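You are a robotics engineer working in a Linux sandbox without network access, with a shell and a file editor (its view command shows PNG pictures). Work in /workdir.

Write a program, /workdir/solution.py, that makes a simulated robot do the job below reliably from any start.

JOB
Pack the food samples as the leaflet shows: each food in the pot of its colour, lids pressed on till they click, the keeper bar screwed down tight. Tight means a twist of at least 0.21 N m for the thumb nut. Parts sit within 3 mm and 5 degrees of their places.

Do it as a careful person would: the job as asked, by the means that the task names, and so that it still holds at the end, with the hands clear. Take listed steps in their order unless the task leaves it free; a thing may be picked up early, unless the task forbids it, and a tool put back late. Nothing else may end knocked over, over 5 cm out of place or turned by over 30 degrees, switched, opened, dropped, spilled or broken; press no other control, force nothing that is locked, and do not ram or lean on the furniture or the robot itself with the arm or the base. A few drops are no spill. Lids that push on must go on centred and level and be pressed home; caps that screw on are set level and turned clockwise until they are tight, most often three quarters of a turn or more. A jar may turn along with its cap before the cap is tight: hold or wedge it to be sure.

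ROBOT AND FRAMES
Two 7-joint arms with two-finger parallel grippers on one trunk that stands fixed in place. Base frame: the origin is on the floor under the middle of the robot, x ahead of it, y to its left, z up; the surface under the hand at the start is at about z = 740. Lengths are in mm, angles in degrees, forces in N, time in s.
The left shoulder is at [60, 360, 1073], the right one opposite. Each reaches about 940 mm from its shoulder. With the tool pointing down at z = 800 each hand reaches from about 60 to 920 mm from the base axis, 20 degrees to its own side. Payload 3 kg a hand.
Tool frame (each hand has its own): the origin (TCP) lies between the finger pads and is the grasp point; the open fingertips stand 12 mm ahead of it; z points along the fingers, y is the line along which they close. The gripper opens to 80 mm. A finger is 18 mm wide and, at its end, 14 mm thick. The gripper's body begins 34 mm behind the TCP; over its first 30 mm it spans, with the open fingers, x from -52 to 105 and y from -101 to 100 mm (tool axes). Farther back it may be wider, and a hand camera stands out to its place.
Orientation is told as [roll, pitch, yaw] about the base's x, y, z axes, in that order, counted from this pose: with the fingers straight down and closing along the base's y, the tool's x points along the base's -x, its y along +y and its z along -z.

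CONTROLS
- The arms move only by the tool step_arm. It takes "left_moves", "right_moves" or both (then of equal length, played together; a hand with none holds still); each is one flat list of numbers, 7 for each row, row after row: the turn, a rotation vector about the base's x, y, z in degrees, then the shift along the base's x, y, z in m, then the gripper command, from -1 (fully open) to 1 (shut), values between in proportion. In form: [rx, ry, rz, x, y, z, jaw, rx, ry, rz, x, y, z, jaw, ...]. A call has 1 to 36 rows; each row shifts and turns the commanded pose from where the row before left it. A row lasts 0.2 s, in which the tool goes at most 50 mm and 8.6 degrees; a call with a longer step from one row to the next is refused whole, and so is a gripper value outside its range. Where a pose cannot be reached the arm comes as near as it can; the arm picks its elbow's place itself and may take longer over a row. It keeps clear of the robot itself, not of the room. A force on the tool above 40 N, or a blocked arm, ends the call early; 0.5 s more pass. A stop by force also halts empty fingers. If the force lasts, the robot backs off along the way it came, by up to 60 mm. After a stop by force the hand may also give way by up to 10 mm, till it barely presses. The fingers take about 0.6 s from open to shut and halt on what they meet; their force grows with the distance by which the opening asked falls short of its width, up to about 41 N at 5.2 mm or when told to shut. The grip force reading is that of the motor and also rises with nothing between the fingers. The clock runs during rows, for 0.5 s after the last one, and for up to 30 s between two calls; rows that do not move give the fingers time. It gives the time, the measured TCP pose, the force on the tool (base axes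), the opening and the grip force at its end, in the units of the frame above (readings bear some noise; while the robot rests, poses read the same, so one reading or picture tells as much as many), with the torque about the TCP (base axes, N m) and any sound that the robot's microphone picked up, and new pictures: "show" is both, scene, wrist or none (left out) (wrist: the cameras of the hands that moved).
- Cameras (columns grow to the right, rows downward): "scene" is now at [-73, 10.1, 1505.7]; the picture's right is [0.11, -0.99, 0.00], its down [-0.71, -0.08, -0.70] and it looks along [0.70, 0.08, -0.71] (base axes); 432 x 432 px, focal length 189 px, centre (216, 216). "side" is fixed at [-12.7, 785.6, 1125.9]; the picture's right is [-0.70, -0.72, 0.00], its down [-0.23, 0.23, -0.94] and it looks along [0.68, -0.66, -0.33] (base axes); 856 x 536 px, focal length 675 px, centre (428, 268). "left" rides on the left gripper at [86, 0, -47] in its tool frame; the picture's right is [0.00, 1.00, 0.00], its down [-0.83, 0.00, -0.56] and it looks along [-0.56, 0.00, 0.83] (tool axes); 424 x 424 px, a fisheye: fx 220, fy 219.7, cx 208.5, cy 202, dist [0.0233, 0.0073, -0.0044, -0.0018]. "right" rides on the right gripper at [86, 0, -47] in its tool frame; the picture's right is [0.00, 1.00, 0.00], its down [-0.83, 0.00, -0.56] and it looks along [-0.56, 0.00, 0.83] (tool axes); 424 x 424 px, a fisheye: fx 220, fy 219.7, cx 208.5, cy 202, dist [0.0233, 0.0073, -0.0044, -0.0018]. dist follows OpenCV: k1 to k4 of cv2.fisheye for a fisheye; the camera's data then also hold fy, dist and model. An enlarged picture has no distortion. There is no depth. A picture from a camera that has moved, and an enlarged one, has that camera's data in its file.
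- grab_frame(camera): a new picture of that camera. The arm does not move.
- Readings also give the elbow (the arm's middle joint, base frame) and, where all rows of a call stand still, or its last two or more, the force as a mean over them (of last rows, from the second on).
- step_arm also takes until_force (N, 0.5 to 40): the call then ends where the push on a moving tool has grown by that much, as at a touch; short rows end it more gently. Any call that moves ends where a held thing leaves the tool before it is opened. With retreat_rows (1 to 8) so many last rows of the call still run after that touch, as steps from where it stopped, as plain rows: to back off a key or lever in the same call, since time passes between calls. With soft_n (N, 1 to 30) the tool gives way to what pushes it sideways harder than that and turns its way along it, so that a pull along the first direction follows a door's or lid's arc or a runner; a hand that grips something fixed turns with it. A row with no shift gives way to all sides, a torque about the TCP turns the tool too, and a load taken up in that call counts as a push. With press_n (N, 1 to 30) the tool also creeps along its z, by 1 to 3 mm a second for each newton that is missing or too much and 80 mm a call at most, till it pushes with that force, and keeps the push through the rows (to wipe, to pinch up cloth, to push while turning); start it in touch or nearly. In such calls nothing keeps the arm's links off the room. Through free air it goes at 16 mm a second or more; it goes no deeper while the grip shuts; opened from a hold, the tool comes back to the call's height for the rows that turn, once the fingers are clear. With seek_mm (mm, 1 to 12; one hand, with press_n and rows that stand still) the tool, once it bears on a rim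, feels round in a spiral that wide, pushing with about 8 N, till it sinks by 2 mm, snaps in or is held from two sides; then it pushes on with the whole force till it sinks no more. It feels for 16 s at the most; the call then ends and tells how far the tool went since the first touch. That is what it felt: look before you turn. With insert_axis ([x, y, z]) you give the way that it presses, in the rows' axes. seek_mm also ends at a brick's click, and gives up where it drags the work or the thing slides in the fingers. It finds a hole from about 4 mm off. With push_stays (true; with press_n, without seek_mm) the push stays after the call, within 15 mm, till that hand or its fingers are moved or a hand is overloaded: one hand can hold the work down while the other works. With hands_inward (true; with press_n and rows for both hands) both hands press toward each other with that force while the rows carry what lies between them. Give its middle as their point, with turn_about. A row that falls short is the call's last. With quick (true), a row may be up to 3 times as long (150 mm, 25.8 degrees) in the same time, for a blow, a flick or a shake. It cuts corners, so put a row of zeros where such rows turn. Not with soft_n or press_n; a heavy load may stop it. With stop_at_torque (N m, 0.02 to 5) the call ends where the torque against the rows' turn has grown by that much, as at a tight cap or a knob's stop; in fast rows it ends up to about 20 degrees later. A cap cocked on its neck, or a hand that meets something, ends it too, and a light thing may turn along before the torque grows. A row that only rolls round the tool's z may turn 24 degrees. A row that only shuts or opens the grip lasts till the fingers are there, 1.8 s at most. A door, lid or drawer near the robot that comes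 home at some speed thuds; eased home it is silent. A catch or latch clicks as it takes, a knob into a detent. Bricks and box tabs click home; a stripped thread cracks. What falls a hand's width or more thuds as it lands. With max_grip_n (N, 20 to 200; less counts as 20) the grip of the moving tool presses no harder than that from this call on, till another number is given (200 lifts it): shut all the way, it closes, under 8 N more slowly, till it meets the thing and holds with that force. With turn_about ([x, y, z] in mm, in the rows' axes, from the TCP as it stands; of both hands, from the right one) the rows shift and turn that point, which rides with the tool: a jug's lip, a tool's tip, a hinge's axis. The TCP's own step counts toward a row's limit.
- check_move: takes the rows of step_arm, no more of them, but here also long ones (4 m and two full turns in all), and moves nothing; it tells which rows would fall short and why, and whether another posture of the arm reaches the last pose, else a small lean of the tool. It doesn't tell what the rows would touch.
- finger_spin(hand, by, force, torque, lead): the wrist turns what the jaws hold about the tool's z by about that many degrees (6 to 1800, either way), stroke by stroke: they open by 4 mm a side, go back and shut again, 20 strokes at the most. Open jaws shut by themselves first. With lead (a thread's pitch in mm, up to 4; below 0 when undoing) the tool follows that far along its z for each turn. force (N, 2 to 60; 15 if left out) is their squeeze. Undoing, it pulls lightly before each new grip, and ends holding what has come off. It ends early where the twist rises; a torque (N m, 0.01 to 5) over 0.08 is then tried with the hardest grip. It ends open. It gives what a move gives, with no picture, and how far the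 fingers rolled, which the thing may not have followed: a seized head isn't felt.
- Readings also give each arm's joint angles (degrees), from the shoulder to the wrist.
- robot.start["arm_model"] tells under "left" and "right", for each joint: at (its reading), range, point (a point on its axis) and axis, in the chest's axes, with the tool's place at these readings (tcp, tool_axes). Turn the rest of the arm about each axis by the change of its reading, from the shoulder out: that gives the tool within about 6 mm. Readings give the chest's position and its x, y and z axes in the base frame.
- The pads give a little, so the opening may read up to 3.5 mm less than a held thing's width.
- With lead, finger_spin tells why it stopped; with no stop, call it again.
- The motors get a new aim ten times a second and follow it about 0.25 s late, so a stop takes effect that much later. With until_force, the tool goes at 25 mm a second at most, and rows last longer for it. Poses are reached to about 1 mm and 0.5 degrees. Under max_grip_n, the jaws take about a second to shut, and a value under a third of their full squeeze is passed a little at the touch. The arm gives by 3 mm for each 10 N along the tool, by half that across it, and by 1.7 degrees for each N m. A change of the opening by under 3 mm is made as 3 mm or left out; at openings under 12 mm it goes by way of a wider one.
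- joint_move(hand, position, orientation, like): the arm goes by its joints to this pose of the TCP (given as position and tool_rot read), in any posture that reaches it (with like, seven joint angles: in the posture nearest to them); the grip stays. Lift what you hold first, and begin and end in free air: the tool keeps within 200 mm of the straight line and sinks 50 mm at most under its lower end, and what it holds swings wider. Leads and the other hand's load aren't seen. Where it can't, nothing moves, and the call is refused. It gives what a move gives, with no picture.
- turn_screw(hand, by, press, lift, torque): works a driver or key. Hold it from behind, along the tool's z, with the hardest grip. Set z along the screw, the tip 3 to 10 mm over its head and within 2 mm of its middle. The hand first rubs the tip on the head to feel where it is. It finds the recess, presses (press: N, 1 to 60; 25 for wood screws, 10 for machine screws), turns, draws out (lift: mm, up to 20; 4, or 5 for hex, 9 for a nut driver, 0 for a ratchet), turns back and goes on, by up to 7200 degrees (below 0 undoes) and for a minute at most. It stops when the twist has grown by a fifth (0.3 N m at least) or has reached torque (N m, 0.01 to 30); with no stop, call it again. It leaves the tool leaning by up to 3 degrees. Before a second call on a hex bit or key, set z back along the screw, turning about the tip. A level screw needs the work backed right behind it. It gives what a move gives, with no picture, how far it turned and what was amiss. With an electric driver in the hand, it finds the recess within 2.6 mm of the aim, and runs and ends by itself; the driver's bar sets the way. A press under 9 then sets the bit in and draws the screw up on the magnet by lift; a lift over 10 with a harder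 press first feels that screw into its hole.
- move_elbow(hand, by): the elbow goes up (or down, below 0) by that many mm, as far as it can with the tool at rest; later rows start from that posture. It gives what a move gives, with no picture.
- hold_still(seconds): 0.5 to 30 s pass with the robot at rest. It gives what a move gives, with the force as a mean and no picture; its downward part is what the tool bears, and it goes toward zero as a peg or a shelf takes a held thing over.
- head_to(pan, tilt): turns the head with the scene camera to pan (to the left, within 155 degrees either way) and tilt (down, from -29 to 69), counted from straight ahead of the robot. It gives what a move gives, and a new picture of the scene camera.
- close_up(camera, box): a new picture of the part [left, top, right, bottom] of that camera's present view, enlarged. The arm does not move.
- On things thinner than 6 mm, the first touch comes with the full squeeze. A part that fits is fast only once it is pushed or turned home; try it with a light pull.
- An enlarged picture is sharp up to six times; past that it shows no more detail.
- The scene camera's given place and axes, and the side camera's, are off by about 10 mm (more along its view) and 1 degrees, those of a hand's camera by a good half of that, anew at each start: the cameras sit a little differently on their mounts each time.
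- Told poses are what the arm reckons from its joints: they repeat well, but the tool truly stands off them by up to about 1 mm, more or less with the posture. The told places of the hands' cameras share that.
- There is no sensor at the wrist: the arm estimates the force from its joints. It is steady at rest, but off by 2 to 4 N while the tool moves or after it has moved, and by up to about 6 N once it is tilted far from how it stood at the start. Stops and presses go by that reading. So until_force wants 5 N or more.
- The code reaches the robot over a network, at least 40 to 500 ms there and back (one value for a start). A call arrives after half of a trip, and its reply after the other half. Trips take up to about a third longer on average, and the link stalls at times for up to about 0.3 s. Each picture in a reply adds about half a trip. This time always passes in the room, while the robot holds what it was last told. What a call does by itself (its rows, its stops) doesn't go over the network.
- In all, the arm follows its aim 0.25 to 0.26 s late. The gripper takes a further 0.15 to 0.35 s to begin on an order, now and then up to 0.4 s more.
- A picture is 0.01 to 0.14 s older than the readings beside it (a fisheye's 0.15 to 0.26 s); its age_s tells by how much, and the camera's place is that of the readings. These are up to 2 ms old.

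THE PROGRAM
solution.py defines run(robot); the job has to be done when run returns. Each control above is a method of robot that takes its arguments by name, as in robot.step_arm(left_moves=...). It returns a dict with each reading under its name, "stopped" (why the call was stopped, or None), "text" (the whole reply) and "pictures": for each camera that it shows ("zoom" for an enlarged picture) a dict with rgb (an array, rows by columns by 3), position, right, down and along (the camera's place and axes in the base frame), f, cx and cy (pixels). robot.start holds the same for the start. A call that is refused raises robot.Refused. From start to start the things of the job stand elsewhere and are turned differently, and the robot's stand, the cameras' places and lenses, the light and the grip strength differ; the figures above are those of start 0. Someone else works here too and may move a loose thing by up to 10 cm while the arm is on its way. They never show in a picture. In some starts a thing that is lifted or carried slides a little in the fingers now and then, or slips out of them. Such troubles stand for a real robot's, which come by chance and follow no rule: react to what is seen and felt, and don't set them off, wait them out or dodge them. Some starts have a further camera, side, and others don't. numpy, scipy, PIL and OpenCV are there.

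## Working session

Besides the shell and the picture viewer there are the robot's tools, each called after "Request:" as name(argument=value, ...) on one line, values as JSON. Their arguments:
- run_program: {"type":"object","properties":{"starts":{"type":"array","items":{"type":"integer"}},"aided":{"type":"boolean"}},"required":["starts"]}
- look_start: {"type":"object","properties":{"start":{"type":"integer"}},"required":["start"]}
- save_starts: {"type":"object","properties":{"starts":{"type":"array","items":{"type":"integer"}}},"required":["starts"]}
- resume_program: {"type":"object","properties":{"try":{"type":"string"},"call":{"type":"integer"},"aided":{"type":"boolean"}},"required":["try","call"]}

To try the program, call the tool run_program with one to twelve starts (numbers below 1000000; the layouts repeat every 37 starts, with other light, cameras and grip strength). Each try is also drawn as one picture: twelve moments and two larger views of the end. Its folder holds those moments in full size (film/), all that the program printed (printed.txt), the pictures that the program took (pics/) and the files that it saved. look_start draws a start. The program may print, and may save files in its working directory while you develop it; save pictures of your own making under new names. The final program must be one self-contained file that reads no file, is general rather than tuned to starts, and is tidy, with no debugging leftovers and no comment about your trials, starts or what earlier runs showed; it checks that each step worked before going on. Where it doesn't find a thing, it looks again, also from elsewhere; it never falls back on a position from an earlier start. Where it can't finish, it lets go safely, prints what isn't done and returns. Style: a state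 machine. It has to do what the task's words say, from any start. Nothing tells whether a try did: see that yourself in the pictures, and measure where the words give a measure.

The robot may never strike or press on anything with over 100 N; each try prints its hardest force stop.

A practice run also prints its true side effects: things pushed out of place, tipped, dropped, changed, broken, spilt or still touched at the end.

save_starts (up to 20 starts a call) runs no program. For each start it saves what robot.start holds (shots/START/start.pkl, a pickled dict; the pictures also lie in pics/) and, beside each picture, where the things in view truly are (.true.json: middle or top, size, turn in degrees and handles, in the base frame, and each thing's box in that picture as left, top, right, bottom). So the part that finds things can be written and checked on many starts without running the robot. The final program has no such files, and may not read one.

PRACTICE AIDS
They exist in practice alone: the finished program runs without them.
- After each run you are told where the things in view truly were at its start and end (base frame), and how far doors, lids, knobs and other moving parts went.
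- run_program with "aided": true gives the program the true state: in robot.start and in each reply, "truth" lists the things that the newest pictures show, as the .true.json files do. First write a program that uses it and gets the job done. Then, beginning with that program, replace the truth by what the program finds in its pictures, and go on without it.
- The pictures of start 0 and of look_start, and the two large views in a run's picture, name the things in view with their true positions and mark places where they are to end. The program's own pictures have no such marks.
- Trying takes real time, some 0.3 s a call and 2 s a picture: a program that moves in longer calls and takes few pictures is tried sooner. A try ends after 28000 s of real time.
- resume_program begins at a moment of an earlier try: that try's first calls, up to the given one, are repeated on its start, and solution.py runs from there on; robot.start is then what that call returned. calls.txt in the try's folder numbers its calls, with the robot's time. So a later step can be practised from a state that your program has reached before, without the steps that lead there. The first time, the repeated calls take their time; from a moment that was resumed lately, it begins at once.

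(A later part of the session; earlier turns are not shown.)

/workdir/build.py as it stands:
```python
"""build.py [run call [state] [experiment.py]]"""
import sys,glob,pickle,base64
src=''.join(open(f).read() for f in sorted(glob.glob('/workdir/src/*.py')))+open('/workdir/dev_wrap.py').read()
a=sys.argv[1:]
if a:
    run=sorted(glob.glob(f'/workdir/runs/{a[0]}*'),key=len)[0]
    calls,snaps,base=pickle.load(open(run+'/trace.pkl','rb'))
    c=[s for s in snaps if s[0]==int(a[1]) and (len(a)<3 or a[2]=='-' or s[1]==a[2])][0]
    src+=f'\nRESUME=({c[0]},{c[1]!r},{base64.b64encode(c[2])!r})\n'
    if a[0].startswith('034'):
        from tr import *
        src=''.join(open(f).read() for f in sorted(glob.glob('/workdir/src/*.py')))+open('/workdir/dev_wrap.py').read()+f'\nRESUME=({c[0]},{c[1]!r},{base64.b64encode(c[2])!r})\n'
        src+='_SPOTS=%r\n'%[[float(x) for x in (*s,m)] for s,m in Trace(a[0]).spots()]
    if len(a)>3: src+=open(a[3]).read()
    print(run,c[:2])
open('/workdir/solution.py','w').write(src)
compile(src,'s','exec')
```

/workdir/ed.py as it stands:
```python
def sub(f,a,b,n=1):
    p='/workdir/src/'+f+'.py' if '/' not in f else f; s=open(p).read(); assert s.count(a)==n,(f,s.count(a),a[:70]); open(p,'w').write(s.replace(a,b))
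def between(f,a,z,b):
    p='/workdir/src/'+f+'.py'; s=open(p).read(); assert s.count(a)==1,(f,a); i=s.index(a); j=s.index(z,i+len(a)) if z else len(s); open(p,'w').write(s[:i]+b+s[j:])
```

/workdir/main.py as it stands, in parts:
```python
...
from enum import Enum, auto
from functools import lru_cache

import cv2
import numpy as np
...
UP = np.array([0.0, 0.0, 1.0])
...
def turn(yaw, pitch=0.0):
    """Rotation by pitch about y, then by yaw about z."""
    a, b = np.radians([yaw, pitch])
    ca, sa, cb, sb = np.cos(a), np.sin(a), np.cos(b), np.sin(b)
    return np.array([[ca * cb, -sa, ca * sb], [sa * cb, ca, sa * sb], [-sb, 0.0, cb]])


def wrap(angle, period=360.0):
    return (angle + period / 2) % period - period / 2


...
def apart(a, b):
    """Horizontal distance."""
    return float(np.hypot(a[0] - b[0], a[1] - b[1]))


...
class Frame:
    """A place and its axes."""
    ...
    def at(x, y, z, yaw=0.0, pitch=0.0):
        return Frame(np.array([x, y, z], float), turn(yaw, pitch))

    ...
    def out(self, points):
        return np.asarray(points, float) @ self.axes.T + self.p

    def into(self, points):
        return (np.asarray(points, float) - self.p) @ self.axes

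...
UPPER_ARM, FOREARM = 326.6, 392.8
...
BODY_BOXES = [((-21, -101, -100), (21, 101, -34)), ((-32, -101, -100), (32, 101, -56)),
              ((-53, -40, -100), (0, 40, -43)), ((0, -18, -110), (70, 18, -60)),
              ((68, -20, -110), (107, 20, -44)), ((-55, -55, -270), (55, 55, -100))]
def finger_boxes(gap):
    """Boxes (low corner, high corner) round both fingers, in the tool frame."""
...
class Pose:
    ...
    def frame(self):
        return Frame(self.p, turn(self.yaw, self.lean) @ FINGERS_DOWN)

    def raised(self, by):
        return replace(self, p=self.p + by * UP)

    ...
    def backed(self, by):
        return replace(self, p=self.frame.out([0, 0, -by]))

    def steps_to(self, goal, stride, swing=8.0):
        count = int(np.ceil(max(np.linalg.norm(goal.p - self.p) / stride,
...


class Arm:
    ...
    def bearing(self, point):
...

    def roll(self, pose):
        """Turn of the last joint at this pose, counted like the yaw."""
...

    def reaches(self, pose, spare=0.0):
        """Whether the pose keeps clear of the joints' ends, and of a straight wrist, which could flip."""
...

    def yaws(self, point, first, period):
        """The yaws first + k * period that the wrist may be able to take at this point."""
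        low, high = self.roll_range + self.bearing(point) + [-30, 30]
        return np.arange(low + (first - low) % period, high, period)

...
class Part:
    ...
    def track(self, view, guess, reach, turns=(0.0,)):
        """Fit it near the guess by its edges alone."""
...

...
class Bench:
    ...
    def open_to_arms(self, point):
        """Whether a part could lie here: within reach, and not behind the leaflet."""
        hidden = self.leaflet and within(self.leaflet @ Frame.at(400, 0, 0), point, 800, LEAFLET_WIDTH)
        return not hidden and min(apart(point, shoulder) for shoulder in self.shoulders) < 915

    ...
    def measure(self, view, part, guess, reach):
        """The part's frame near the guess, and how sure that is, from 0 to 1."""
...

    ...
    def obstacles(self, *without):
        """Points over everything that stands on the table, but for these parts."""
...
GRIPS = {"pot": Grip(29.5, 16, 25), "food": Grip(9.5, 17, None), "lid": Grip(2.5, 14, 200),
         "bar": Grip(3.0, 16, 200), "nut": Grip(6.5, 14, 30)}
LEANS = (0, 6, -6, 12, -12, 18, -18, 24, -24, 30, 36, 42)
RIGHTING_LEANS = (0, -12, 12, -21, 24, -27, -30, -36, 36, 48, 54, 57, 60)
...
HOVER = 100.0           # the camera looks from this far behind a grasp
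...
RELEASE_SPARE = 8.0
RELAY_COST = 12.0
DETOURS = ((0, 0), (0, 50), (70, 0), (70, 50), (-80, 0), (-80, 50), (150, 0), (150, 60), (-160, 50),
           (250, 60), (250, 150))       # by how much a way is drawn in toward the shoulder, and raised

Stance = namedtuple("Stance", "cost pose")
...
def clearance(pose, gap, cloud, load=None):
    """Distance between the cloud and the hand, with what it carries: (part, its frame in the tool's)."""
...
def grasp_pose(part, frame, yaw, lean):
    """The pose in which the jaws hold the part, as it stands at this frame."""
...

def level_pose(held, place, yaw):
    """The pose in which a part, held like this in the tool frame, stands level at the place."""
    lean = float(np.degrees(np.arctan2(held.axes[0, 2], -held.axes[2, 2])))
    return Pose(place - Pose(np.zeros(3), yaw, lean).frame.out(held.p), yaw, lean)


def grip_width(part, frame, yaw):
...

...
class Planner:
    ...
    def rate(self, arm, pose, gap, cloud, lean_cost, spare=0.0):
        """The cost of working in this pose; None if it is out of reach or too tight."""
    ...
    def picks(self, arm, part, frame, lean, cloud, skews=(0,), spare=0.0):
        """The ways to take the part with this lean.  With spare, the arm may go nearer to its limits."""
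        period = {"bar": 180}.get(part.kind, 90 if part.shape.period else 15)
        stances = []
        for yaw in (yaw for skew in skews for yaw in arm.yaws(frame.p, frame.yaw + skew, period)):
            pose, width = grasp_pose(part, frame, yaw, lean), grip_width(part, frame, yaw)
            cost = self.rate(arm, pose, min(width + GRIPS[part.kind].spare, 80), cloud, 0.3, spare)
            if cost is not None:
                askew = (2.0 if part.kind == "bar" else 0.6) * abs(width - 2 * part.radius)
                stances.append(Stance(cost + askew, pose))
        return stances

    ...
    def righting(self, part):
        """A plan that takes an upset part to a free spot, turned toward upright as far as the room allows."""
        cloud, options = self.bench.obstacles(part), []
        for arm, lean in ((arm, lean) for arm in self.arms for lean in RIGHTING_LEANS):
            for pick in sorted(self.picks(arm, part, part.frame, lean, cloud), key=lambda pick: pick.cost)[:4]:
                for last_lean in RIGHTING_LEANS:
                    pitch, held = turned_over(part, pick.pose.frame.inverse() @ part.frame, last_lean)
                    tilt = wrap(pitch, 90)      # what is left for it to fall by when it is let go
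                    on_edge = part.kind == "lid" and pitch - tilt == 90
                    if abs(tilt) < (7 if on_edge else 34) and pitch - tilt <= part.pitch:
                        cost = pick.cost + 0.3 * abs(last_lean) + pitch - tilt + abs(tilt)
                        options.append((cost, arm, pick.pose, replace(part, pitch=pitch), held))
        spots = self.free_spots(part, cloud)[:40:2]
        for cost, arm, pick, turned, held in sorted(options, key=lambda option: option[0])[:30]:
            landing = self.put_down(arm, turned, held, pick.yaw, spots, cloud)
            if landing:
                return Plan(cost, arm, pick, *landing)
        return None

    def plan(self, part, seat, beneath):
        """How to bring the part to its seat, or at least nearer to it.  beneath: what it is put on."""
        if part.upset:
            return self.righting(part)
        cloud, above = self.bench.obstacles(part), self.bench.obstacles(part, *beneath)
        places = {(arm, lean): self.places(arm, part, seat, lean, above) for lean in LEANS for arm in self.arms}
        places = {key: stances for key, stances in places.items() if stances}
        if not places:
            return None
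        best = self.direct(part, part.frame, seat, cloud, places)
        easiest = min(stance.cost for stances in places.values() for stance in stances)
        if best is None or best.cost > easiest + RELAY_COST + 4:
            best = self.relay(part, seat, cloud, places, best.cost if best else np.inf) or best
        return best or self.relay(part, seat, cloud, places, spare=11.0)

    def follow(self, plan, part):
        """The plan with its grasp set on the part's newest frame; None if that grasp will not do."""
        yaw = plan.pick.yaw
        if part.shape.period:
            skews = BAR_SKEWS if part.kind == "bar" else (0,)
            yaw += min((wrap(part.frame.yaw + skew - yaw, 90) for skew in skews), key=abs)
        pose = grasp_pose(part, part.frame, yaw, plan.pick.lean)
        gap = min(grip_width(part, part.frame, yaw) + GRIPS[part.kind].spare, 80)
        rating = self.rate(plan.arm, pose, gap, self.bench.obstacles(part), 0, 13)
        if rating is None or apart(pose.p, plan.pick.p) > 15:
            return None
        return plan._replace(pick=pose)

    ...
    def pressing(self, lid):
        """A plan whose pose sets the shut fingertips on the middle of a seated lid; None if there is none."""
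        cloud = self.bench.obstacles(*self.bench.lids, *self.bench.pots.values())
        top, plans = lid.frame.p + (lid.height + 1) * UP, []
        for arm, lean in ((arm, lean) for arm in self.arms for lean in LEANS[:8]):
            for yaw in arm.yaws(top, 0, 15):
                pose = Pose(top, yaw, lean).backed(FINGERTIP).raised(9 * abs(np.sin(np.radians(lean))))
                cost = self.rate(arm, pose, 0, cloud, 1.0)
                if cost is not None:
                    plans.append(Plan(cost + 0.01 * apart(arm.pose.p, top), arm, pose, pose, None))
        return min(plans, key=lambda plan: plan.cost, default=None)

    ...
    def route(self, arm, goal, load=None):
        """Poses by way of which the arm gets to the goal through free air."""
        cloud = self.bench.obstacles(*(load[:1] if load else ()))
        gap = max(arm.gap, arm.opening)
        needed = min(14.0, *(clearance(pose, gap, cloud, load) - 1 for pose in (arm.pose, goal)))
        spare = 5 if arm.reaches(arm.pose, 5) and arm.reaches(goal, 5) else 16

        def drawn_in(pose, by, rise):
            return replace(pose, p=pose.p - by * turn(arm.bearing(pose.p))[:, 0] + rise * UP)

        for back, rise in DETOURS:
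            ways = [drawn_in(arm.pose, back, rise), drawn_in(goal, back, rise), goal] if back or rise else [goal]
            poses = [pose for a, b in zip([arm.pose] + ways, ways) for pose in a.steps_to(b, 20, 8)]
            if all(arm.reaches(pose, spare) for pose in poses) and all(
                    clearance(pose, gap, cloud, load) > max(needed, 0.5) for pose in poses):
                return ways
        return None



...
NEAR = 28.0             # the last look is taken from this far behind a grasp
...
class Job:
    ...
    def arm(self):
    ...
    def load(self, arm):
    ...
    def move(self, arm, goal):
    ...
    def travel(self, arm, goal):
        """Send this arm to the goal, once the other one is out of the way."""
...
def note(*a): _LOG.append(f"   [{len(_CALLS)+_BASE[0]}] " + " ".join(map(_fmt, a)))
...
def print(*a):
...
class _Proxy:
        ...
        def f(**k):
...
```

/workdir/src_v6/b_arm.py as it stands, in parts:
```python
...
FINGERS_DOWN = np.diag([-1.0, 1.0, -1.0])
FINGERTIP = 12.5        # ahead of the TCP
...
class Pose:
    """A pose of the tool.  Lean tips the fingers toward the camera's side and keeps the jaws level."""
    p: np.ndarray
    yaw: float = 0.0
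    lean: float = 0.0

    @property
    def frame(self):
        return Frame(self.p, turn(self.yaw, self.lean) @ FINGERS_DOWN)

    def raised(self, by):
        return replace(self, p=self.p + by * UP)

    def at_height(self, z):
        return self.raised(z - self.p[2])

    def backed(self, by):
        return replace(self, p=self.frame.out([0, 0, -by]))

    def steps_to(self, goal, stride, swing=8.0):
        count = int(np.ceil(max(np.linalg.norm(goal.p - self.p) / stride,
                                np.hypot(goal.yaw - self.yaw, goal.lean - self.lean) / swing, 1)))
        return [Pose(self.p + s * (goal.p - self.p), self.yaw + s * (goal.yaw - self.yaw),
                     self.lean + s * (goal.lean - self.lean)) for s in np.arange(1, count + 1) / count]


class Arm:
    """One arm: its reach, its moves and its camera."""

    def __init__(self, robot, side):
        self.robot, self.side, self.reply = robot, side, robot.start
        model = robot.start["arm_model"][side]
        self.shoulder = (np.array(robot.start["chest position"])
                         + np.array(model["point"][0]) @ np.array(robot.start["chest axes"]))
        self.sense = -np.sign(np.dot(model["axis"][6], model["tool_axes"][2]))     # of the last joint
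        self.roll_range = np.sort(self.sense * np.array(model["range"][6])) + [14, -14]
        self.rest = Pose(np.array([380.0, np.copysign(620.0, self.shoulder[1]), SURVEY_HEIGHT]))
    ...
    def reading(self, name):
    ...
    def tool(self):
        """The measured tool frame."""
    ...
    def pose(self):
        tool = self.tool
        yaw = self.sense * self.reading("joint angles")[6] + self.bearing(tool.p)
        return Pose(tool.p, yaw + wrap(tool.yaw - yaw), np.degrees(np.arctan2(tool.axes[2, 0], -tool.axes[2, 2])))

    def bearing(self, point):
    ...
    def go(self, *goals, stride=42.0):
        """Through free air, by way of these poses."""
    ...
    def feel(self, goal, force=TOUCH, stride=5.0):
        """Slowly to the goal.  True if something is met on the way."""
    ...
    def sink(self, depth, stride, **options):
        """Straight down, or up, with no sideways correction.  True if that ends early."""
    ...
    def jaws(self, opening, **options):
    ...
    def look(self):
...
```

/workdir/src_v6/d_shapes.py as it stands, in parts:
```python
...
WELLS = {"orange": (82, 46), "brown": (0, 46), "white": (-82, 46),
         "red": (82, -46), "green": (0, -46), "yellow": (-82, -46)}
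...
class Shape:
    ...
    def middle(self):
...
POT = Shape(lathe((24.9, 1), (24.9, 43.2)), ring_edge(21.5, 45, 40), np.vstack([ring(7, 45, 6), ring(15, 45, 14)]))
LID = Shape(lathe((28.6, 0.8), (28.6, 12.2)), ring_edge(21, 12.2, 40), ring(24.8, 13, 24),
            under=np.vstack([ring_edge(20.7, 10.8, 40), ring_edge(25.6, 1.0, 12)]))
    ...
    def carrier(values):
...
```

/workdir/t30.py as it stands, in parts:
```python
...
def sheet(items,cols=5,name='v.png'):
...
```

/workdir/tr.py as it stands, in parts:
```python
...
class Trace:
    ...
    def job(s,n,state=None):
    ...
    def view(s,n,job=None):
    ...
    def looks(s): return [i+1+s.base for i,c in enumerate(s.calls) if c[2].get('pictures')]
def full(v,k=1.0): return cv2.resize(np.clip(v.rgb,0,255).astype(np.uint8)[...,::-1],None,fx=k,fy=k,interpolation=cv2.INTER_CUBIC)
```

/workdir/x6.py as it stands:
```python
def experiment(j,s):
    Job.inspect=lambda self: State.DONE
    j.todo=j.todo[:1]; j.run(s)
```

```bash
cd /workdir && python3 - <<'E'
from ed import *
sub('b_arm','''    def yaws(self, point, first, period):''','''    def drawn_in(self, pose, by):
        """The pose shifted level toward the shoulder."""
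        return replace(pose, p=pose.p - by * turn(self.bearing(pose.p))[:, 0])

    def yaws(self, point, first, period):''')
sub('f_plan','''        def drawn_in(pose, by, rise):
            return replace(pose, p=pose.p - by * turn(arm.bearing(pose.p))[:, 0] + rise * UP)

''','')
sub('f_plan','''            ways = [drawn_in(arm.pose, back, rise), drawn_in(goal, back, rise), goal] if back or rise else [goal]
''','''            ways = [arm.drawn_in(end, back).raised(rise) for end in (arm.pose, goal) if back or rise] + [goal]
''')
sub('f_plan','''def level_pose(held, place, yaw):''','''def stretched(arm, part, pose):
    """A round part that stands beyond the arm's reach is taken a little short of its middle."""
    shorts = range(0, MOST_SHORT + 1, 2) if part.shape in (POT, LID) and pose.lean == LEANS[-1] else ()
    poses = (arm.drawn_in(pose, short) for short in shorts)
    return next((pose for pose in poses if arm.reaches(pose, FULL_STRETCH)), pose)


def level_pose(held, place, yaw):''')
sub('f_plan','''RELAY_COST = 12.0
''','''RELAY_COST = 12.0
FULL_STRETCH = 11.0     # how much nearer to its limits an arm goes for a part that it can get in no other way
MOST_SHORT = 28
''')
sub('f_plan','''            pose, width = grasp_pose(part, frame, yaw, lean), grip_width(part, frame, yaw)
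            cost = self.rate(arm, pose, min(width + GRIPS[part.kind].spare, 80), cloud, 0.3, spare)
            if cost is not None:
                askew = (2.0 if part.kind == "bar" else 0.6) * abs(width - 2 * part.radius)
                stances.append(Stance(cost + askew, pose))
''','''            centred, width = grasp_pose(part, frame, yaw, lean), grip_width(part, frame, yaw)
            pose = stretched(arm, part, centred) if spare else centred
            cost = self.rate(arm, pose, min(width + GRIPS[part.kind].spare, 80), cloud, 0.3, spare)
            if cost is not None:
                askew = (2.0 if part.kind == "bar" else 0.6) * abs(width - 2 * part.radius)
                stances.append(Stance(cost + askew + apart(pose.p, centred.p), pose))
''')
sub('f_plan','places, spare=11.0)','places, spare=FULL_STRETCH)')
sub('f_plan','''        pose = grasp_pose(part, part.frame, yaw, plan.pick.lean)
''','''        pose = stretched(plan.arm, part, grasp_pose(part, part.frame, yaw, plan.pick.lean))
''')
sub('f_plan','self.bench.obstacles(part), 0, 13)','self.bench.obstacles(part), 0, FULL_STRETCH + 2)')
sub('e_bench','for shoulder in self.shoulders) < 915','for shoulder in self.shoulders) < 935')
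E
grep -n "class Shape" -B1 -A12 src/d_shapes.py
cat > t44.py <<'E'
from t30 import *
O=pickle.load(open('far.pkl','rb')); J={}; left=[]
for d,name,xy,dist,lf in O:
    if d not in J:
        T=Trace(d); J[d]=(T,[n for n,s,_ in T.snaps if s=='CHOOSE'][0])
    j=J[d][0].job(J[d][1],'CHOOSE'); B=j.bench; P=j.planner
    for p in list(B.pots.values()):
        if p.name==name: break
        p.frame=B.carrier@Frame.at(*WELLS.get(p.colour,(0,0)),7)
    if name=='lid': p=min([l for l in B.lids if l.frame],key=lambda l:apart(l.frame.p,xy))
    p.frame=f=Frame.at(*xy,740); cl=B.obstacles(p)
    if not any(P.picks(j.arms[1],p,f,lean,cl,(0,3,6,9,12),11.0) for lean in (42,36)): left.append((d,name,xy,dist,lf))
print(len(O),len(left)); pickle.dump(left,open('far2.pkl','wb'))
print(sorted((x[3],x[1][-3:],int(x[4][0]),int(x[4][1])) for x in left if x[3]<930))
E
python3 t44.py; python3 build.py 053_start149 161 SEARCH x6.py
```

```text
29-@dataclass(frozen=True, eq=False)
30:class Shape:
31-    """The look of a part; its origin lies under its middle."""
32-    hull: np.ndarray            # points whose convex hull is its silhouette
33-    marks: np.ndarray           # edges on its top face
34-    skin: np.ndarray            # points at which its colour shows
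35-    period: float = 0.0         # turn after which it looks the same; 0 if it is round
36-    pitch: float = 0.0          # how far its top is tipped toward x
37-    under: np.ndarray = field(default_factory=NO_EDGES.copy)     # edges on its underside
38-
39-    @property
40-    def size(self):
41-        return np.ptp(self.hull, axis=0)
42-
127 50
[(758, 'pot', 81, 262), (903, 'pot', 48, 262), (903, 'pot', 148, 274), (909, 'pot', 170, 273), (912, 'pot', 174, 281), (913, 'pot', 171, 251), (919, 'pot', 53, 260), (922, 'lid', 108, 313), (925, 'lid', -73, 616), (928, 'pot', 62, 394), (929, 'lid', -71, 620), (929, 'pot', 64, 382)]
/workdir/runs/053_start149 (161, 'SEARCH')
```

Request:
resume_program(try="runs/053_start149", call=161)

```text
start 149: the program ran to its end; ended at 368 s after 9 calls; force stops 0; side effects: none; picture: runs/054_start149/film.png
truly, at the start (base frame, mm): sample carrier middle [771.0, 69.0, 782.0], turned -92.0 degrees; white sample pot middle [792.0, 422.0, 762.0], turned 133.0 degrees; rice ball middle [592.0, -320.0, 756.0], turned -72.0 degrees; brown sample pot middle [574.0, 201.0, 762.0], turned -14.0 degrees; chicken bite middle [657.0, -243.0, 755.0], turned -58.0 degrees; orange sample pot middle [904.0, 464.0, 762.0], turned -111.0 degrees; carrot round middle [582.0, -176.0, 755.0], turned -86.0 degrees; yellow sample pot middle [915.0, 281.0, 762.0], turned 106.0 degrees; small corn round middle [587.0, -248.0, 754.0], turned -79.0 degrees; green sample pot middle [676.0, 497.0, 762.0], turned 120.0 degrees; chayote cube middle [652.0, -171.0, 755.0], turned -65.0 degrees; red sample pot middle [619.0, 12.0, 762.0], turned -145.0 degrees; watermelon cube middle [662.0, -315.0, 755.0], turned -51.0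 degrees; keeper bar middle [816.0, -201.0, 757.0], turned -105.0 degrees; pot lid middle [634.0, 289.0, 747.0], turned -109.0 degrees; pot lid middle [732.0, 265.0, 747.0], turned -163.0 degrees
truly, at the end (base frame, mm): sample carrier middle [771.0, 69.0, 782.0], turned -92.0 degrees; white sample pot middle [819.0, 149.0, 769.0], turned 162.0 degrees; rice ball middle [592.0, -320.0, 756.0], turned -72.0 degrees; brown sample pot middle [816.0, 68.0, 769.0], turned -22.0 degrees; chicken bite middle [657.0, -243.0, 755.0], turned -58.0 degrees; orange sample pot middle [814.0, -15.0, 769.0], turned -119.0 degrees; carrot round middle [582.0, -176.0, 755.0], turned -86.0 degrees; yellow sample pot middle [975.0, 266.0, 762.0], turned 103.0 degrees; small corn round middle [587.0, -248.0, 754.0], turned -79.0 degrees; green sample pot middle [724.0, 71.0, 769.0], turned 108.0 degrees; chayote cube middle [652.0, -171.0, 755.0], turned -65.0 degrees; red sample pot middle [721.0, -11.0, 769.0], turned -147.0 degrees; watermelon cube middle [662.0, -315.0, 755.0], turned -51.0 degrees; keeper bar middle [816.0, -201.0, 757.0], turned -105.0 degrees; pot lid middle [634.0, 289.0, 747.0], turned -109.0 degrees; pot lid middle [732.0, 265.0, 747.0], turned -163.0 degrees
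approach: the left arm finds no free way
approach: the left arm finds no free way
approach: the left arm finds no free way
approach: the left arm finds no free way
approach: the left arm finds no free way
approach: the left arm finds no free way
approach: the left arm finds no free way
approach: the left arm finds no free way
not done: yellow pot
```

```bash
cd /workdir && grep -E "make out|plan|lost" runs/054_start149/log.txt | cut -c1-200 | head -5; python3 - <<'E'
from t30 import *
T=Trace('054_start149'); n=[n for n,s,_ in T.snaps if s=='RECOVER'][0]; j=T.job(n,'RECOVER'); a=j.arm; P=j.planner
goal=j.plan.pick.backed(HOVER); cl=j.bench.obstacles(); print(a.pose,goal,a.roll_range)
def info(q):
    x,y,z=q.frame.into(a.shoulder); out,back=np.hypot(x,y)-88,-z-207; span=np.hypot(out,back)
    el=np.arccos(min((span**2+FOREARM**2-UPPER_ARM**2)/(2*FOREARM*span),1)); return 'span %.0f bend %.0f roll %.0f cl %.0f'%(span,np.degrees(np.arctan2(out,back)-el)-12,a.roll(q),clearance(q,80,cl))
print(info(a.pose),info(goal),info(j.plan.pick))
for back,rise in DETOURS:
    ways=[a.drawn_in(e,back).raised(rise) for e in (a.pose,goal) if back or rise]+[goal]
    poses=[p for x,y in zip([a.pose]+ways,ways) for p in x.steps_to(y,20,8)]
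    bad=[p for p in poses if not a.reaches(p,5) or clearance(p,80,cl)<14]
    print(back,rise,len(bad),bad and (bad[0],info(bad[0])))
E
```

```text
   [167] lost yellow pot 0:[975. 266. 740.] y-0 1.09 90:[970. 261. 740.] y34 0.44
   [169] make out yellow pot 4 0:[975. 266. 740.] y-0 0.325 90:[971. 266. 740.] y-2 0.017 90:[971. 266. 740.] y174 0.004 180:[974. 266. 740.] y-0 0.015
   [169] plan yellow pot 0 left 52.14 <[949. 268. 785.] y-180 l42> <[728. 338. 785.] y-120 l42> [730. 342. 740.]
   [169] plan yellow pot 0 left 67.14 <[949. 268. 785.] y-180 l42> <[728. 338. 785.] y-120 l42> [730. 342. 740.]
   [169] plan yellow pot 0 left 82.14 <[949. 268. 785.] y-180 l42> <[728. 338. 785.] y-120 l42> [730. 342. 740.]
Pose(p=array([878.2, 275.5, 950.4]), yaw=np.float64(-6.099999999999998), lean=np.float64(-9.799999999999999)) Pose(p=array([881.87, 267.87, 859.13]), yaw=np.float64(-180.0), lean=42) [-195.  105.]
span 704 bend 63 roll -0 cl 50 span 635 bend 0 roll -169 cl 50 span 717 bend 16 roll -169 cl 12
0 0 13 (Pose(p=array([878.52, 274.84, 942.46]), yaw=np.float64(-21.22173913043478), lean=np.float64(-5.295652173913043)), 'span 720 bend 78 roll -16 cl 50')
0 50 14 (Pose(p=array([878.36, 275.17, 996.43]), yaw=np.float64(-13.66086956521739), lean=np.float64(-7.547826086956521)), 'span 718 bend 77 roll -8 cl 50')
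70 0 5 (Pose(p=array([812.15, 275.97, 863.09]), yaw=np.float64(-172.4391304347826), lean=np.float64(39.74782608695652)), 'span 569 bend -4 roll -157 cl 50')
70 50 5 (Pose(p=array([812.31, 275.66, 909.13]), yaw=np.float64(-180.0), lean=np.float64(42.0)), 'span 558 bend -6 roll -169 cl 50')
-80 0 27 (Pose(p=array([898.09, 273.45, 950.4 ]), yaw=np.float64(-6.099999999999998), lean=np.float64(-9.799999999999999)), 'span 724 bend 73 roll -0 cl 50')
-80 50 26 (Pose(p=array([894.12, 273.86, 960.4 ]), yaw=np.float64(-6.099999999999998), lean=np.float64(-9.799999999999999)), 'span 721 bend 74 roll -0 cl 50')
150 0 10 (Pose(p=array([732.47, 285.11, 867.06]), yaw=np.float64(-164.8782608695652), lean=np.float64(37.495652173913044)), 'span 496 bend -6 roll -147 cl 50')
150 60 11 (Pose(p=array([732.47, 285.11, 927.06]), yaw=np.float64(-164.8782608695652), lean=np.float64(37.495652173913044)), 'span 489 bend -0 roll -149 cl 50')
-160 50 36 (Pose(p=array([895.88, 273.68, 955.96]), yaw=np.float64(-6.099999999999998), lean=np.float64(-9.799999999999999)), 'span 722 bend 74 roll -0 cl 50')
250 60 16 (Pose(p=array([632.92, 296.4 , 931.03]), yaw=np.float64(-157.3173913043478), lean=np.float64(35.243478260869566)), 'span 398 bend -1 roll -140 cl 50')
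250 150 16 (Pose(p=array([ 633.26,  295.92, 1013.09]), yaw=np.float64(-172.4391304347826), lean=np.float64(39.74782608695652)), 'span 383 bend -3 roll -161 cl 50')
```

```bash
cd /workdir && python3 - <<'E'
from ed import *
sub('f_plan','''        for back, rise in DETOURS:
            ways = [arm.drawn_in(end, back).raised(rise) for end in (arm.pose, goal) if back or rise] + [goal]
''','''        for share, (back, rise) in product((1.0, 0.5), DETOURS):     # share: of the lean that is kept on the way
            ways = [arm.drawn_in(replace(end, lean=share * end.lean), back).raised(rise)
                    for end in (arm.pose, goal) if back or rise] + [goal]
''')
sub('a_head','from functools import lru_cache\n','from functools import lru_cache\nfrom itertools import product\n')
sub('f_plan','for arm, lean in ((arm, lean) for arm in self.arms for lean in RIGHTING_LEANS):','for arm, lean in product(self.arms, RIGHTING_LEANS):')
sub('f_plan','for arm, lean in ((arm, lean) for arm in self.arms for lean in LEANS[:8]):','for arm, lean in product(self.arms, LEANS[:8]):')
E
python3 build.py 053_start149 161 SEARCH x6.py
```

```text
/workdir/runs/053_start149 (161, 'SEARCH')
```

Request:
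resume_program(try="runs/053_start149", call=161)

```text
start 149: the program ran to its end; ended at 459 s after 53 calls; force stops 0; side effects: none; picture: runs/055_start149/film.png
truly, at the start (base frame, mm): sample carrier middle [771.0, 69.0, 782.0], turned -92.0 degrees; white sample pot middle [792.0, 422.0, 762.0], turned 133.0 degrees; rice ball middle [592.0, -320.0, 756.0], turned -72.0 degrees; brown sample pot middle [574.0, 201.0, 762.0], turned -14.0 degrees; chicken bite middle [657.0, -243.0, 755.0], turned -58.0 degrees; orange sample pot middle [904.0, 464.0, 762.0], turned -111.0 degrees; carrot round middle [582.0, -176.0, 755.0], turned -86.0 degrees; yellow sample pot middle [915.0, 281.0, 762.0], turned 106.0 degrees; small corn round middle [587.0, -248.0, 754.0], turned -79.0 degrees; green sample pot middle [676.0, 497.0, 762.0], turned 120.0 degrees; chayote cube middle [652.0, -171.0, 755.0], turned -65.0 degrees; red sample pot middle [619.0, 12.0, 762.0], turned -145.0 degrees; watermelon cube middle [662.0, -315.0, 755.0], turned -51.0 degrees; keeper bar middle [816.0, -201.0, 757.0], turned -105.0 degrees; pot lid middle [634.0, 289.0, 747.0], turned -109.0 degrees; pot lid middle [732.0, 265.0, 747.0], turned -163.0 degrees
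truly, at the end (base frame, mm): sample carrier middle [771.0, 69.0, 782.0], turned -92.0 degrees; white sample pot middle [819.0, 149.0, 769.0], turned 162.0 degrees; rice ball middle [592.0, -320.0, 756.0], turned -72.0 degrees; brown sample pot middle [816.0, 68.0, 769.0], turned -22.0 degrees; chicken bite middle [657.0, -243.0, 755.0], turned -58.0 degrees; orange sample pot middle [814.0, -15.0, 769.0], turned -119.0 degrees; carrot round middle [582.0, -176.0, 755.0], turned -86.0 degrees; yellow sample pot middle [990.0, 267.0, 762.0], turned 88.0 degrees; small corn round middle [587.0, -248.0, 754.0], turned -79.0 degrees; green sample pot middle [724.0, 71.0, 769.0], turned 108.0 degrees; chayote cube middle [652.0, -171.0, 755.0], turned -65.0 degrees; red sample pot middle [721.0, -11.0, 769.0], turned -147.0 degrees; watermelon cube middle [662.0, -315.0, 755.0], turned -51.0 degrees; keeper bar middle [816.0, -201.0, 757.0], turned -105.0 degrees; pot lid middle [634.0, 289.0, 747.0], turned -109.0 degrees; pot lid middle [732.0, 265.0, 747.0], turned -163.0 degrees
grasp: the jaws do not hold the yellow pot
approach: no arm can bring the yellow pot to its place
approach: no arm can bring the yellow pot to its place
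approach: no arm can bring the yellow pot to its place
approach: no arm can bring the yellow pot to its place
approach: no arm can bring the yellow pot to its place
approach: no arm can bring the yellow pot to its place
approach: no arm can bring the yellow pot to its place
not done: yellow pot
```

```bash
cd /workdir && sed -n 1,22p runs/055_start149/log.txt | cut -c1-200; cat t30.py | head -30; grep -n "def \|self\.[a-z]* *=" tr.py | head -20
```

```text
[161] SEARCH  t=0
   [167] lost yellow pot 0:[975. 266. 740.] y-0 1.05 90:[969. 265. 740.] y14 0.46
   [169] make out yellow pot 4 0:[975. 266. 740.] y-0 0.322 90:[971. 266. 740.] y-0 0.014 90:[971. 266. 740.] y174 0.003 180:[974. 266. 740.] y-0 0.016
[169] APPROACH  t=338
   [169] plan yellow pot 0 left 52.15 <[949. 268. 785.] y-180 l42> <[728. 338. 785.] y-120 l42> [730. 342. 740.]
   [171] score 0.97
   [171] sight yellow pot [974.69 265.69 740.  ] [0. 0. 0.] -0.00 True
[171] GRASP  t=350
   [173] support 0.96 96
   [173] sight yellow pot [974.18 265.77 740.  ] [-0.51  0.08  0.  ] -0.00 True
   [176] gripped 0.00 49.69 19.50 [ 0.1  -0.73  0.59]
   [176] !! grasp: the jaws do not hold the yellow pot
[176] RECOVER  t=361
[179] CHOOSE ('pot', 'yellow') t=365
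[179] APPROACH  t=365
   [179] plan yellow pot 0 left 64.96 <[950. 268. 785.] y-183 l42> <[728. 338. 785.] y-120 l42> [730. 342. 740.]
   [181] score 0.97
   [181] sight yellow pot [989.62 266.62 740.  ] [-0. -0.  0.] -0.00 True
[181] APPROACH  t=371
   [181] !! approach: no arm can bring the yellow pot to its place
[181] RECOVER  t=371
[184] CHOOSE ('pot', 'yellow') t=377
from tr import *
def crop(v,p,half=45,k=4):
    c=v.project(np.array([p],float))[0].round().astype(int); im=np.pad(np.clip(v.rgb,0,255).astype(np.uint8)[...,::-1],((half,half),(half,half),(0,0)))
    return cv2.resize(im[c[1]:c[1]+2*half,c[0]:c[0]+2*half],(300,300),interpolation=cv2.INTER_CUBIC)
def sheet(items,cols=5,name='v.png'):
    ims=[]
    for im,t in items:
        im=im.copy(); cv2.putText(im,str(t),(4,16),0,0.55,(0,255,255),1); ims.append(im)
    while len(ims)%cols: ims.append(ims[0]*0)
    cv2.imwrite(name,np.vstack([np.hstack(ims[i:i+cols]) for i in range(0,len(ims),cols)]))
if __name__=='__main__':
    T=Trace('045_start98'); it=[(crop(T.view(n),p,h),n) for n,p,h in [(506,(583,545,747),60),(508,(583,545,747),90),(521,(660,528,747),45),(527,(660,528,747),60),(529,(660,528,747),90)]]
    T=Trace('045_start79'); it+=[(crop(T.view(n),p,h),n) for n,p,h in [(73,(859,337,762),55),(75,(859,337,762),55),(77,(859,337,762),55),(79,(859,337,762),55),(81,(859,337,762),55),(83,(859,337,762),55),(85,(859,337,762),70),(87,(859,337,762),100),(102,(791,380,762),70),(104,(791,380,762),100)]]
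    sheet(it)
4:def load(run):
7:    def __init__(s,run): s.d,s.calls,s.snaps,s.base=load(run); f=sorted((x for x in glob.glob(s.d+'/pics/*.png')),key=lambda x:int(os.path.basename(x).split('_')[0])); L=s.looks(); s.files=dict(zip(L,f[max(len(f)-len(L),0):]))
8:    def reply(s,n):
10:    def job(s,n,state=None):
12:    def view(s,n,job=None):
15:    def spots(s):
17:    def looks(s): return [i+1+s.base for i,c in enumerate(s.calls) if c[2].get('pictures')]
19:def full(v,k=1.0): return cv2.resize(np.clip(v.rgb,0,255).astype(np.uint8)[...,::-1],None,fx=k,fy=k,interpolation=cv2.INTER_CUBIC)
```

```bash
cd /workdir && python3 - <<'E'
from ed import *
between('f_plan','def stretched(arm, part, pose):','def level_pose(held','')
sub('f_plan','MOST_SHORT = 28\n','')
sub('f_plan','''            centred, width = grasp_pose(part, frame, yaw, lean), grip_width(part, frame, yaw)
            pose = stretched(arm, part, centred) if spare else centred
''','''            pose, width = grasp_pose(part, frame, yaw, lean), grip_width(part, frame, yaw)
''')
sub('f_plan','cost + askew + apart(pose.p, centred.p), pose','cost + askew, pose')
sub('f_plan','stretched(plan.arm, part, grasp_pose(part, part.frame, yaw, plan.pick.lean))','grasp_pose(part, part.frame, yaw, plan.pick.lean)')
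sub('b_arm','''    """A pose of the tool.  Lean tips the fingers toward the camera's side and keeps the jaws level."""
    p: np.ndarray
    yaw: float = 0.0
    lean: float = 0.0

    @property
    def frame(self):
        return Frame(self.p, turn(self.yaw, self.lean) @ FINGERS_DOWN)
''','''    """A pose of the tool.  Lean tips the fingers toward the camera's side, cant along the line of the jaws."""
    p: np.ndarray
    yaw: float = 0.0
    lean: float = 0.0
    cant: float = 0.0

    @property
    def angles(self):
        return np.array([self.yaw, self.lean, self.cant])

    @cached_property
    def frame(self):
        return Frame(self.p, turn(self.yaw - 90, self.cant) @ turn(90, self.lean) @ FINGERS_DOWN)
''')
between('b_arm','    def steps_to(self','\n\nclass Arm','''    def steps_to(self, goal, stride, swing=8.0):
        shift, turns = goal.p - self.p, goal.angles - self.angles
        angle = np.hypot(turns[0], turns[1]) + abs(turns[2])
        count = int(np.ceil(max(np.linalg.norm(shift) / stride, angle / swing, 1)))
        return [Pose(self.p + s * shift, *(self.angles + s * turns)) for s in np.arange(1, count + 1) / count]
''')
sub('a_head','import lru_cache','import cached_property, lru_cache')
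sub('b_arm','''        return Pose(tool.p, yaw + wrap(tool.yaw - yaw), np.degrees(np.arctan2(tool.axes[2, 0], -tool.axes[2, 2])))
''','''        lean, cant = np.degrees([np.arctan2(tool.axes[2, 0], -tool.axes[2, 2]), np.arcsin(tool.axes[2, 1])])
        return Pose(tool.p, yaw + wrap(tool.yaw - yaw), lean, cant if abs(cant) > 3 else 0.0)
''')
E
diff src_v6/f_plan.py src/f_plan.py | head -70; diff src_v6/b_arm.py src/b_arm.py | head -60
cat > x12.py <<'E'
def experiment(j,s):
    a=j.arms[1]; p=j.part; cant,gap=33,46
    def wall(f):
        q=Pose(np.zeros(3),a.bearing(f.p)-90,0,cant)
        rim=f.p+45*UP-19.5*turn(q.yaw)[:,1]
        return replace(q,p=rim-q.frame.out([0,gap/2-2.5,FINGERTIP-8]))
    q=wall(p.frame); a.opening=gap
    note('wall',q,a.reaches(q,11),clearance(q,gap,j.bench.obstacles(p)))
    j.travel(a,q.backed(HOVER)); v=a.look(); note('m',*j.bench.measure(v,p,p.frame,8)[::-1][:1],j.bench.measure(v,p,p.frame,8)[0].p)
    a.feel(q.backed(NEAR)); v=a.look(); f=p.track(v,p.frame,4); note('t',f.frame.p,f.support); q=wall(f.frame)
    note(a.feel(q),a.tool.p-q.p,np.array(a.reading('joint angles'))); a.look()
    a.jaws(0,max_grip_n=25); note('grip',a.gap,a.squeeze,np.array(a.reading('wrist_force'))); a.look()
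    a.go(q.raised(12),stride=6); a.go(q.raised(100),stride=30); a.look()
    g=Pose(np.array([730.,342,740+140]),q.yaw); j.move(a,g); a.look(); note(a.gap)
    a.feel(g.at_height(740+55)); a.sink(16,1.5,until_force=6); note('down',a.tool.p,np.array(a.reading('wrist_force'))); a.look(); a.jaws(20); a.look(); a.go(a.pose.backed(100),stride=10); a.look()
E
python3 build.py 055_start149 169 APPROACH x12.py
```

```text
14a15
> FULL_STRETCH = 11.0     # how much nearer to its limits an arm goes for a part that it can get in no other way
192c193
<         for arm, lean in ((arm, lean) for arm in self.arms for lean in RIGHTING_LEANS):
---
>         for arm, lean in product(self.arms, RIGHTING_LEANS):
221c222
<         return best or self.relay(part, seat, cloud, places, spare=11.0)
---
>         return best or self.relay(part, seat, cloud, places, spare=FULL_STRETCH)
231c232
<         rating = self.rate(plan.arm, pose, gap, self.bench.obstacles(part), 0, 13)
---
>         rating = self.rate(plan.arm, pose, gap, self.bench.obstacles(part), 0, FULL_STRETCH + 2)
257c258
<         for arm, lean in ((arm, lean) for arm in self.arms for lean in LEANS[:8]):
---
>         for arm, lean in product(self.arms, LEANS[:8]):
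284,288c285,287
<         def drawn_in(pose, by, rise):
<             return replace(pose, p=pose.p - by * turn(arm.bearing(pose.p))[:, 0] + rise * UP)
< 
<         for back, rise in DETOURS:
<             ways = [drawn_in(arm.pose, back, rise), drawn_in(goal, back, rise), goal] if back or rise else [goal]
---
>         for share, (back, rise) in product((1.0, 0.5), DETOURS):     # share: of the lean that is kept on the way
>             ways = [arm.drawn_in(replace(end, lean=share * end.lean), back).raised(rise)
>                     for end in (arm.pose, goal) if back or rise] + [goal]
31c31
<     """A pose of the tool.  Lean tips the fingers toward the camera's side and keeps the jaws level."""
---
>     """A pose of the tool.  Lean tips the fingers toward the camera's side, cant along the line of the jaws."""
34a35
>     cant: float = 0.0
36a38,41
>     def angles(self):
>         return np.array([self.yaw, self.lean, self.cant])
> 
>     @cached_property
38c43
<         return Frame(self.p, turn(self.yaw, self.lean) @ FINGERS_DOWN)
---
>         return Frame(self.p, turn(self.yaw - 90, self.cant) @ turn(90, self.lean) @ FINGERS_DOWN)
50,53c55,58
<         count = int(np.ceil(max(np.linalg.norm(goal.p - self.p) / stride,
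<                                 np.hypot(goal.yaw - self.yaw, goal.lean - self.lean) / swing, 1)))
<         return [Pose(self.p + s * (goal.p - self.p), self.yaw + s * (goal.yaw - self.yaw),
<                      self.lean + s * (goal.lean - self.lean)) for s in np.arange(1, count + 1) / count]
---
>         shift, turns = goal.p - self.p, goal.angles - self.angles
>         angle = np.hypot(turns[0], turns[1]) + abs(turns[2])
>         count = int(np.ceil(max(np.linalg.norm(shift) / stride, angle / swing, 1)))
>         return [Pose(self.p + s * shift, *(self.angles + s * turns)) for s in np.arange(1, count + 1) / count]
97c102,103
<         return Pose(tool.p, yaw + wrap(tool.yaw - yaw), np.degrees(np.arctan2(tool.axes[2, 0], -tool.axes[2, 2])))
---
>         lean, cant = np.degrees([np.arctan2(tool.axes[2, 0], -tool.axes[2, 2]), np.arcsin(tool.axes[2, 1])])
>         return Pose(tool.p, yaw + wrap(tool.yaw - yaw), lean, cant if abs(cant) > 3 else 0.0)
116a123,126
> 
>     def drawn_in(self, pose, by):
>         """The pose shifted level toward the shoulder."""
>         return replace(pose, p=pose.p - by * turn(self.bearing(pose.p))[:, 0])
/workdir/runs/055_start149 (169, 'APPROACH')
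```

Request:
resume_program(try="runs/055_start149", call=169)

```text
start 149: the program ran to its end; ended at 378 s after 20 calls; force stops 0; side effects: none; picture: runs/056_start149/film.png
truly, at the start (base frame, mm): sample carrier middle [771.0, 69.0, 782.0], turned -92.0 degrees; white sample pot middle [792.0, 422.0, 762.0], turned 133.0 degrees; rice ball middle [592.0, -320.0, 756.0], turned -72.0 degrees; brown sample pot middle [574.0, 201.0, 762.0], turned -14.0 degrees; chicken bite middle [657.0, -243.0, 755.0], turned -58.0 degrees; orange sample pot middle [904.0, 464.0, 762.0], turned -111.0 degrees; carrot round middle [582.0, -176.0, 755.0], turned -86.0 degrees; yellow sample pot middle [915.0, 281.0, 762.0], turned 106.0 degrees; small corn round middle [587.0, -248.0, 754.0], turned -79.0 degrees; green sample pot middle [676.0, 497.0, 762.0], turned 120.0 degrees; chayote cube middle [652.0, -171.0, 755.0], turned -65.0 degrees; red sample pot middle [619.0, 12.0, 762.0], turned -145.0 degrees; watermelon cube middle [662.0, -315.0, 755.0], turned -51.0 degrees; keeper bar middle [816.0, -201.0, 757.0], turned -105.0 degrees; pot lid middle [634.0, 289.0, 747.0], turned -109.0 degrees; pot lid middle [732.0, 265.0, 747.0], turned -163.0 degrees
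truly, at the end (base frame, mm): sample carrier middle [771.0, 69.0, 782.0], turned -92.0 degrees; white sample pot middle [819.0, 149.0, 769.0], turned 162.0 degrees; rice ball middle [592.0, -320.0, 756.0], turned -72.0 degrees; brown sample pot middle [816.0, 68.0, 769.0], turned -22.0 degrees; chicken bite middle [657.0, -243.0, 755.0], turned -58.0 degrees; orange sample pot middle [814.0, -15.0, 769.0], turned -119.0 degrees; carrot round middle [582.0, -176.0, 755.0], turned -86.0 degrees; yellow sample pot middle [753.0, 339.0, 762.0], turned 104.0 degrees; small corn round middle [587.0, -248.0, 754.0], turned -79.0 degrees; green sample pot middle [724.0, 71.0, 769.0], turned 108.0 degrees; chayote cube middle [652.0, -171.0, 755.0], turned -65.0 degrees; red sample pot middle [721.0, -11.0, 769.0], turned -147.0 degrees; watermelon cube middle [662.0, -315.0, 755.0], turned -51.0 degrees; keeper bar middle [816.0, -201.0, 757.0], turned -105.0 degrees; pot lid middle [634.0, 289.0, 747.0], turned -109.0 degrees; pot lid middle [732.0, 265.0, 747.0], turned -163.0 degrees
```

```bash
cd /workdir && cut -c1-200 runs/056_start149/log.txt; python3 - <<'E'
from t30 import *
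T=Trace('056_start149'); j=Trace('055_start149').job(169,'APPROACH')
sheet([(full(T.view(k,j))[150:,70:354],k) for k in T.looks()],5)
E
```

```text
   [169] wall <[936. 270. 778.] y-96 l0> True 0.00
   [171] m 0.84 [974.87 265.27 740.  ]
   [173] t [974.92 265.06 740.  ] 0.92
   [174] False [-0.09 -0.2   1.09] [  1.1  82.2  10.6  40.  -16.   25.4 -84.3]
   [176] grip 4.50 20.00 [-2.7 -0.1 -0.1]
   [182] 4.50
   [184] << step_arm stopped in row 11 (left hand): the force on the tool changed by as much as was asked; the commanded pose now lies on the row's line, as far along as the tool got
   [184] down [729.9 341.6 782.2] [-1.  -0.2  0.3]
```

View /workdir/v.png

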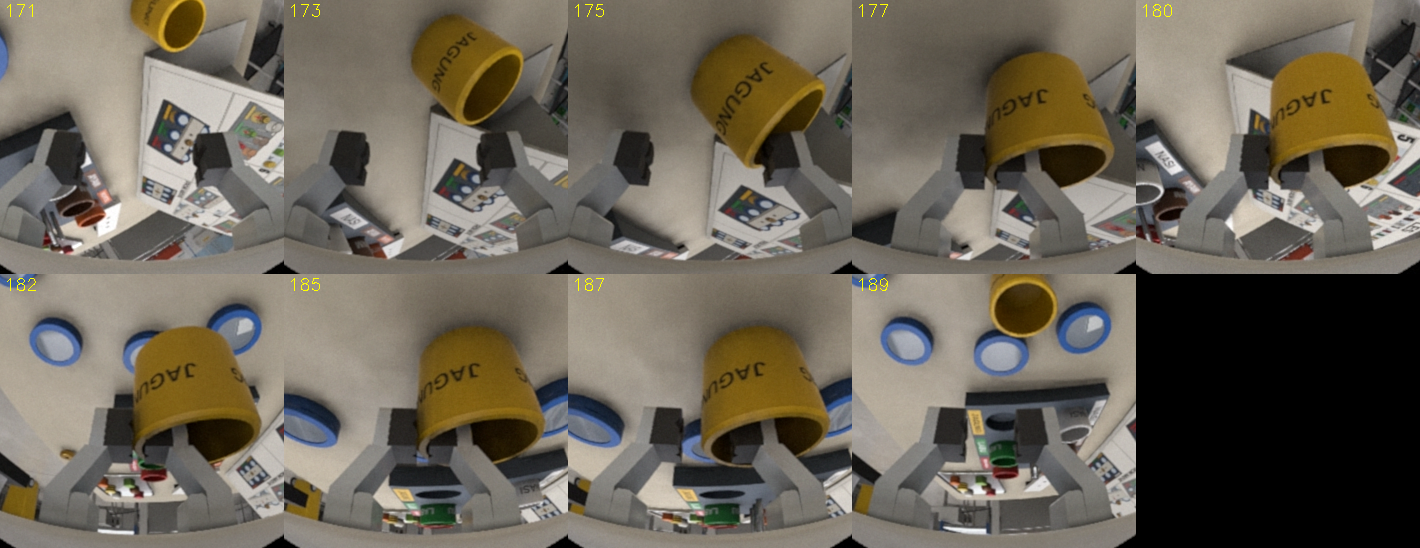

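```bash
cd /workdir && python3 - <<'E'
from t30 import *
j=Trace('055_start149').job(169,'APPROACH'); B=j.bench
q=Pose(np.array([936.,270,778]),-96,0,33); cl=B.obstacles(j.part); L=q.frame.into(cl)
for lo,hi in BODY_BOXES+finger_boxes(46):
    d=np.linalg.norm(np.maximum(np.maximum(np.array(lo)-L,L-np.array(hi)),0),axis=1); print(lo,hi,d.min().round(1),cl[d.argmin()].round())
for p in B.parts: print(p.name,p.frame and p.frame.p.round(),end='; ')
E
```

```text
(-21, -101, -100) (21, 101, -34) 0.4 [833. 264. 752.]
(-32, -101, -100) (32, 101, -56) 17.8 [824. 301. 752.]
(-53, -40, -100) (0, 40, -43) 43.9 [870. 190. 764.]
(0, -18, -110) (70, 18, -60) 78.9 [847. 285. 752.]
(68, -20, -110) (107, 20, -44) 88.2 [842. 303. 752.]
(-55, -55, -270) (55, 55, -100) 66.2 [824. 173. 792.]
(-9, 23.0, -9) (9, 37.0, 12.5) 37.2 [975. 221. 779.]
(-9, -37.0, -9) (9, -23.0, 12.5) 51.3 [955. 224. 746.]
(-10, 25.0, -20) (10, 44.0, -9) 44.1 [982. 220. 790.]
(-10, -44.0, -20) (10, -25.0, -9) 46.5 [847. 285. 752.]
(-11, 27.0, -36) (11, 51.0, -20) 47.6 [988. 219. 801.]
(-11, -51.0, -36) (11, -27.0, -20) 38.9 [847. 285. 752.]Traceback (most recent call last):
  File "<stdin>", line 6, in <module>
TypeError: print() got an unexpected keyword argument 'end'
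```

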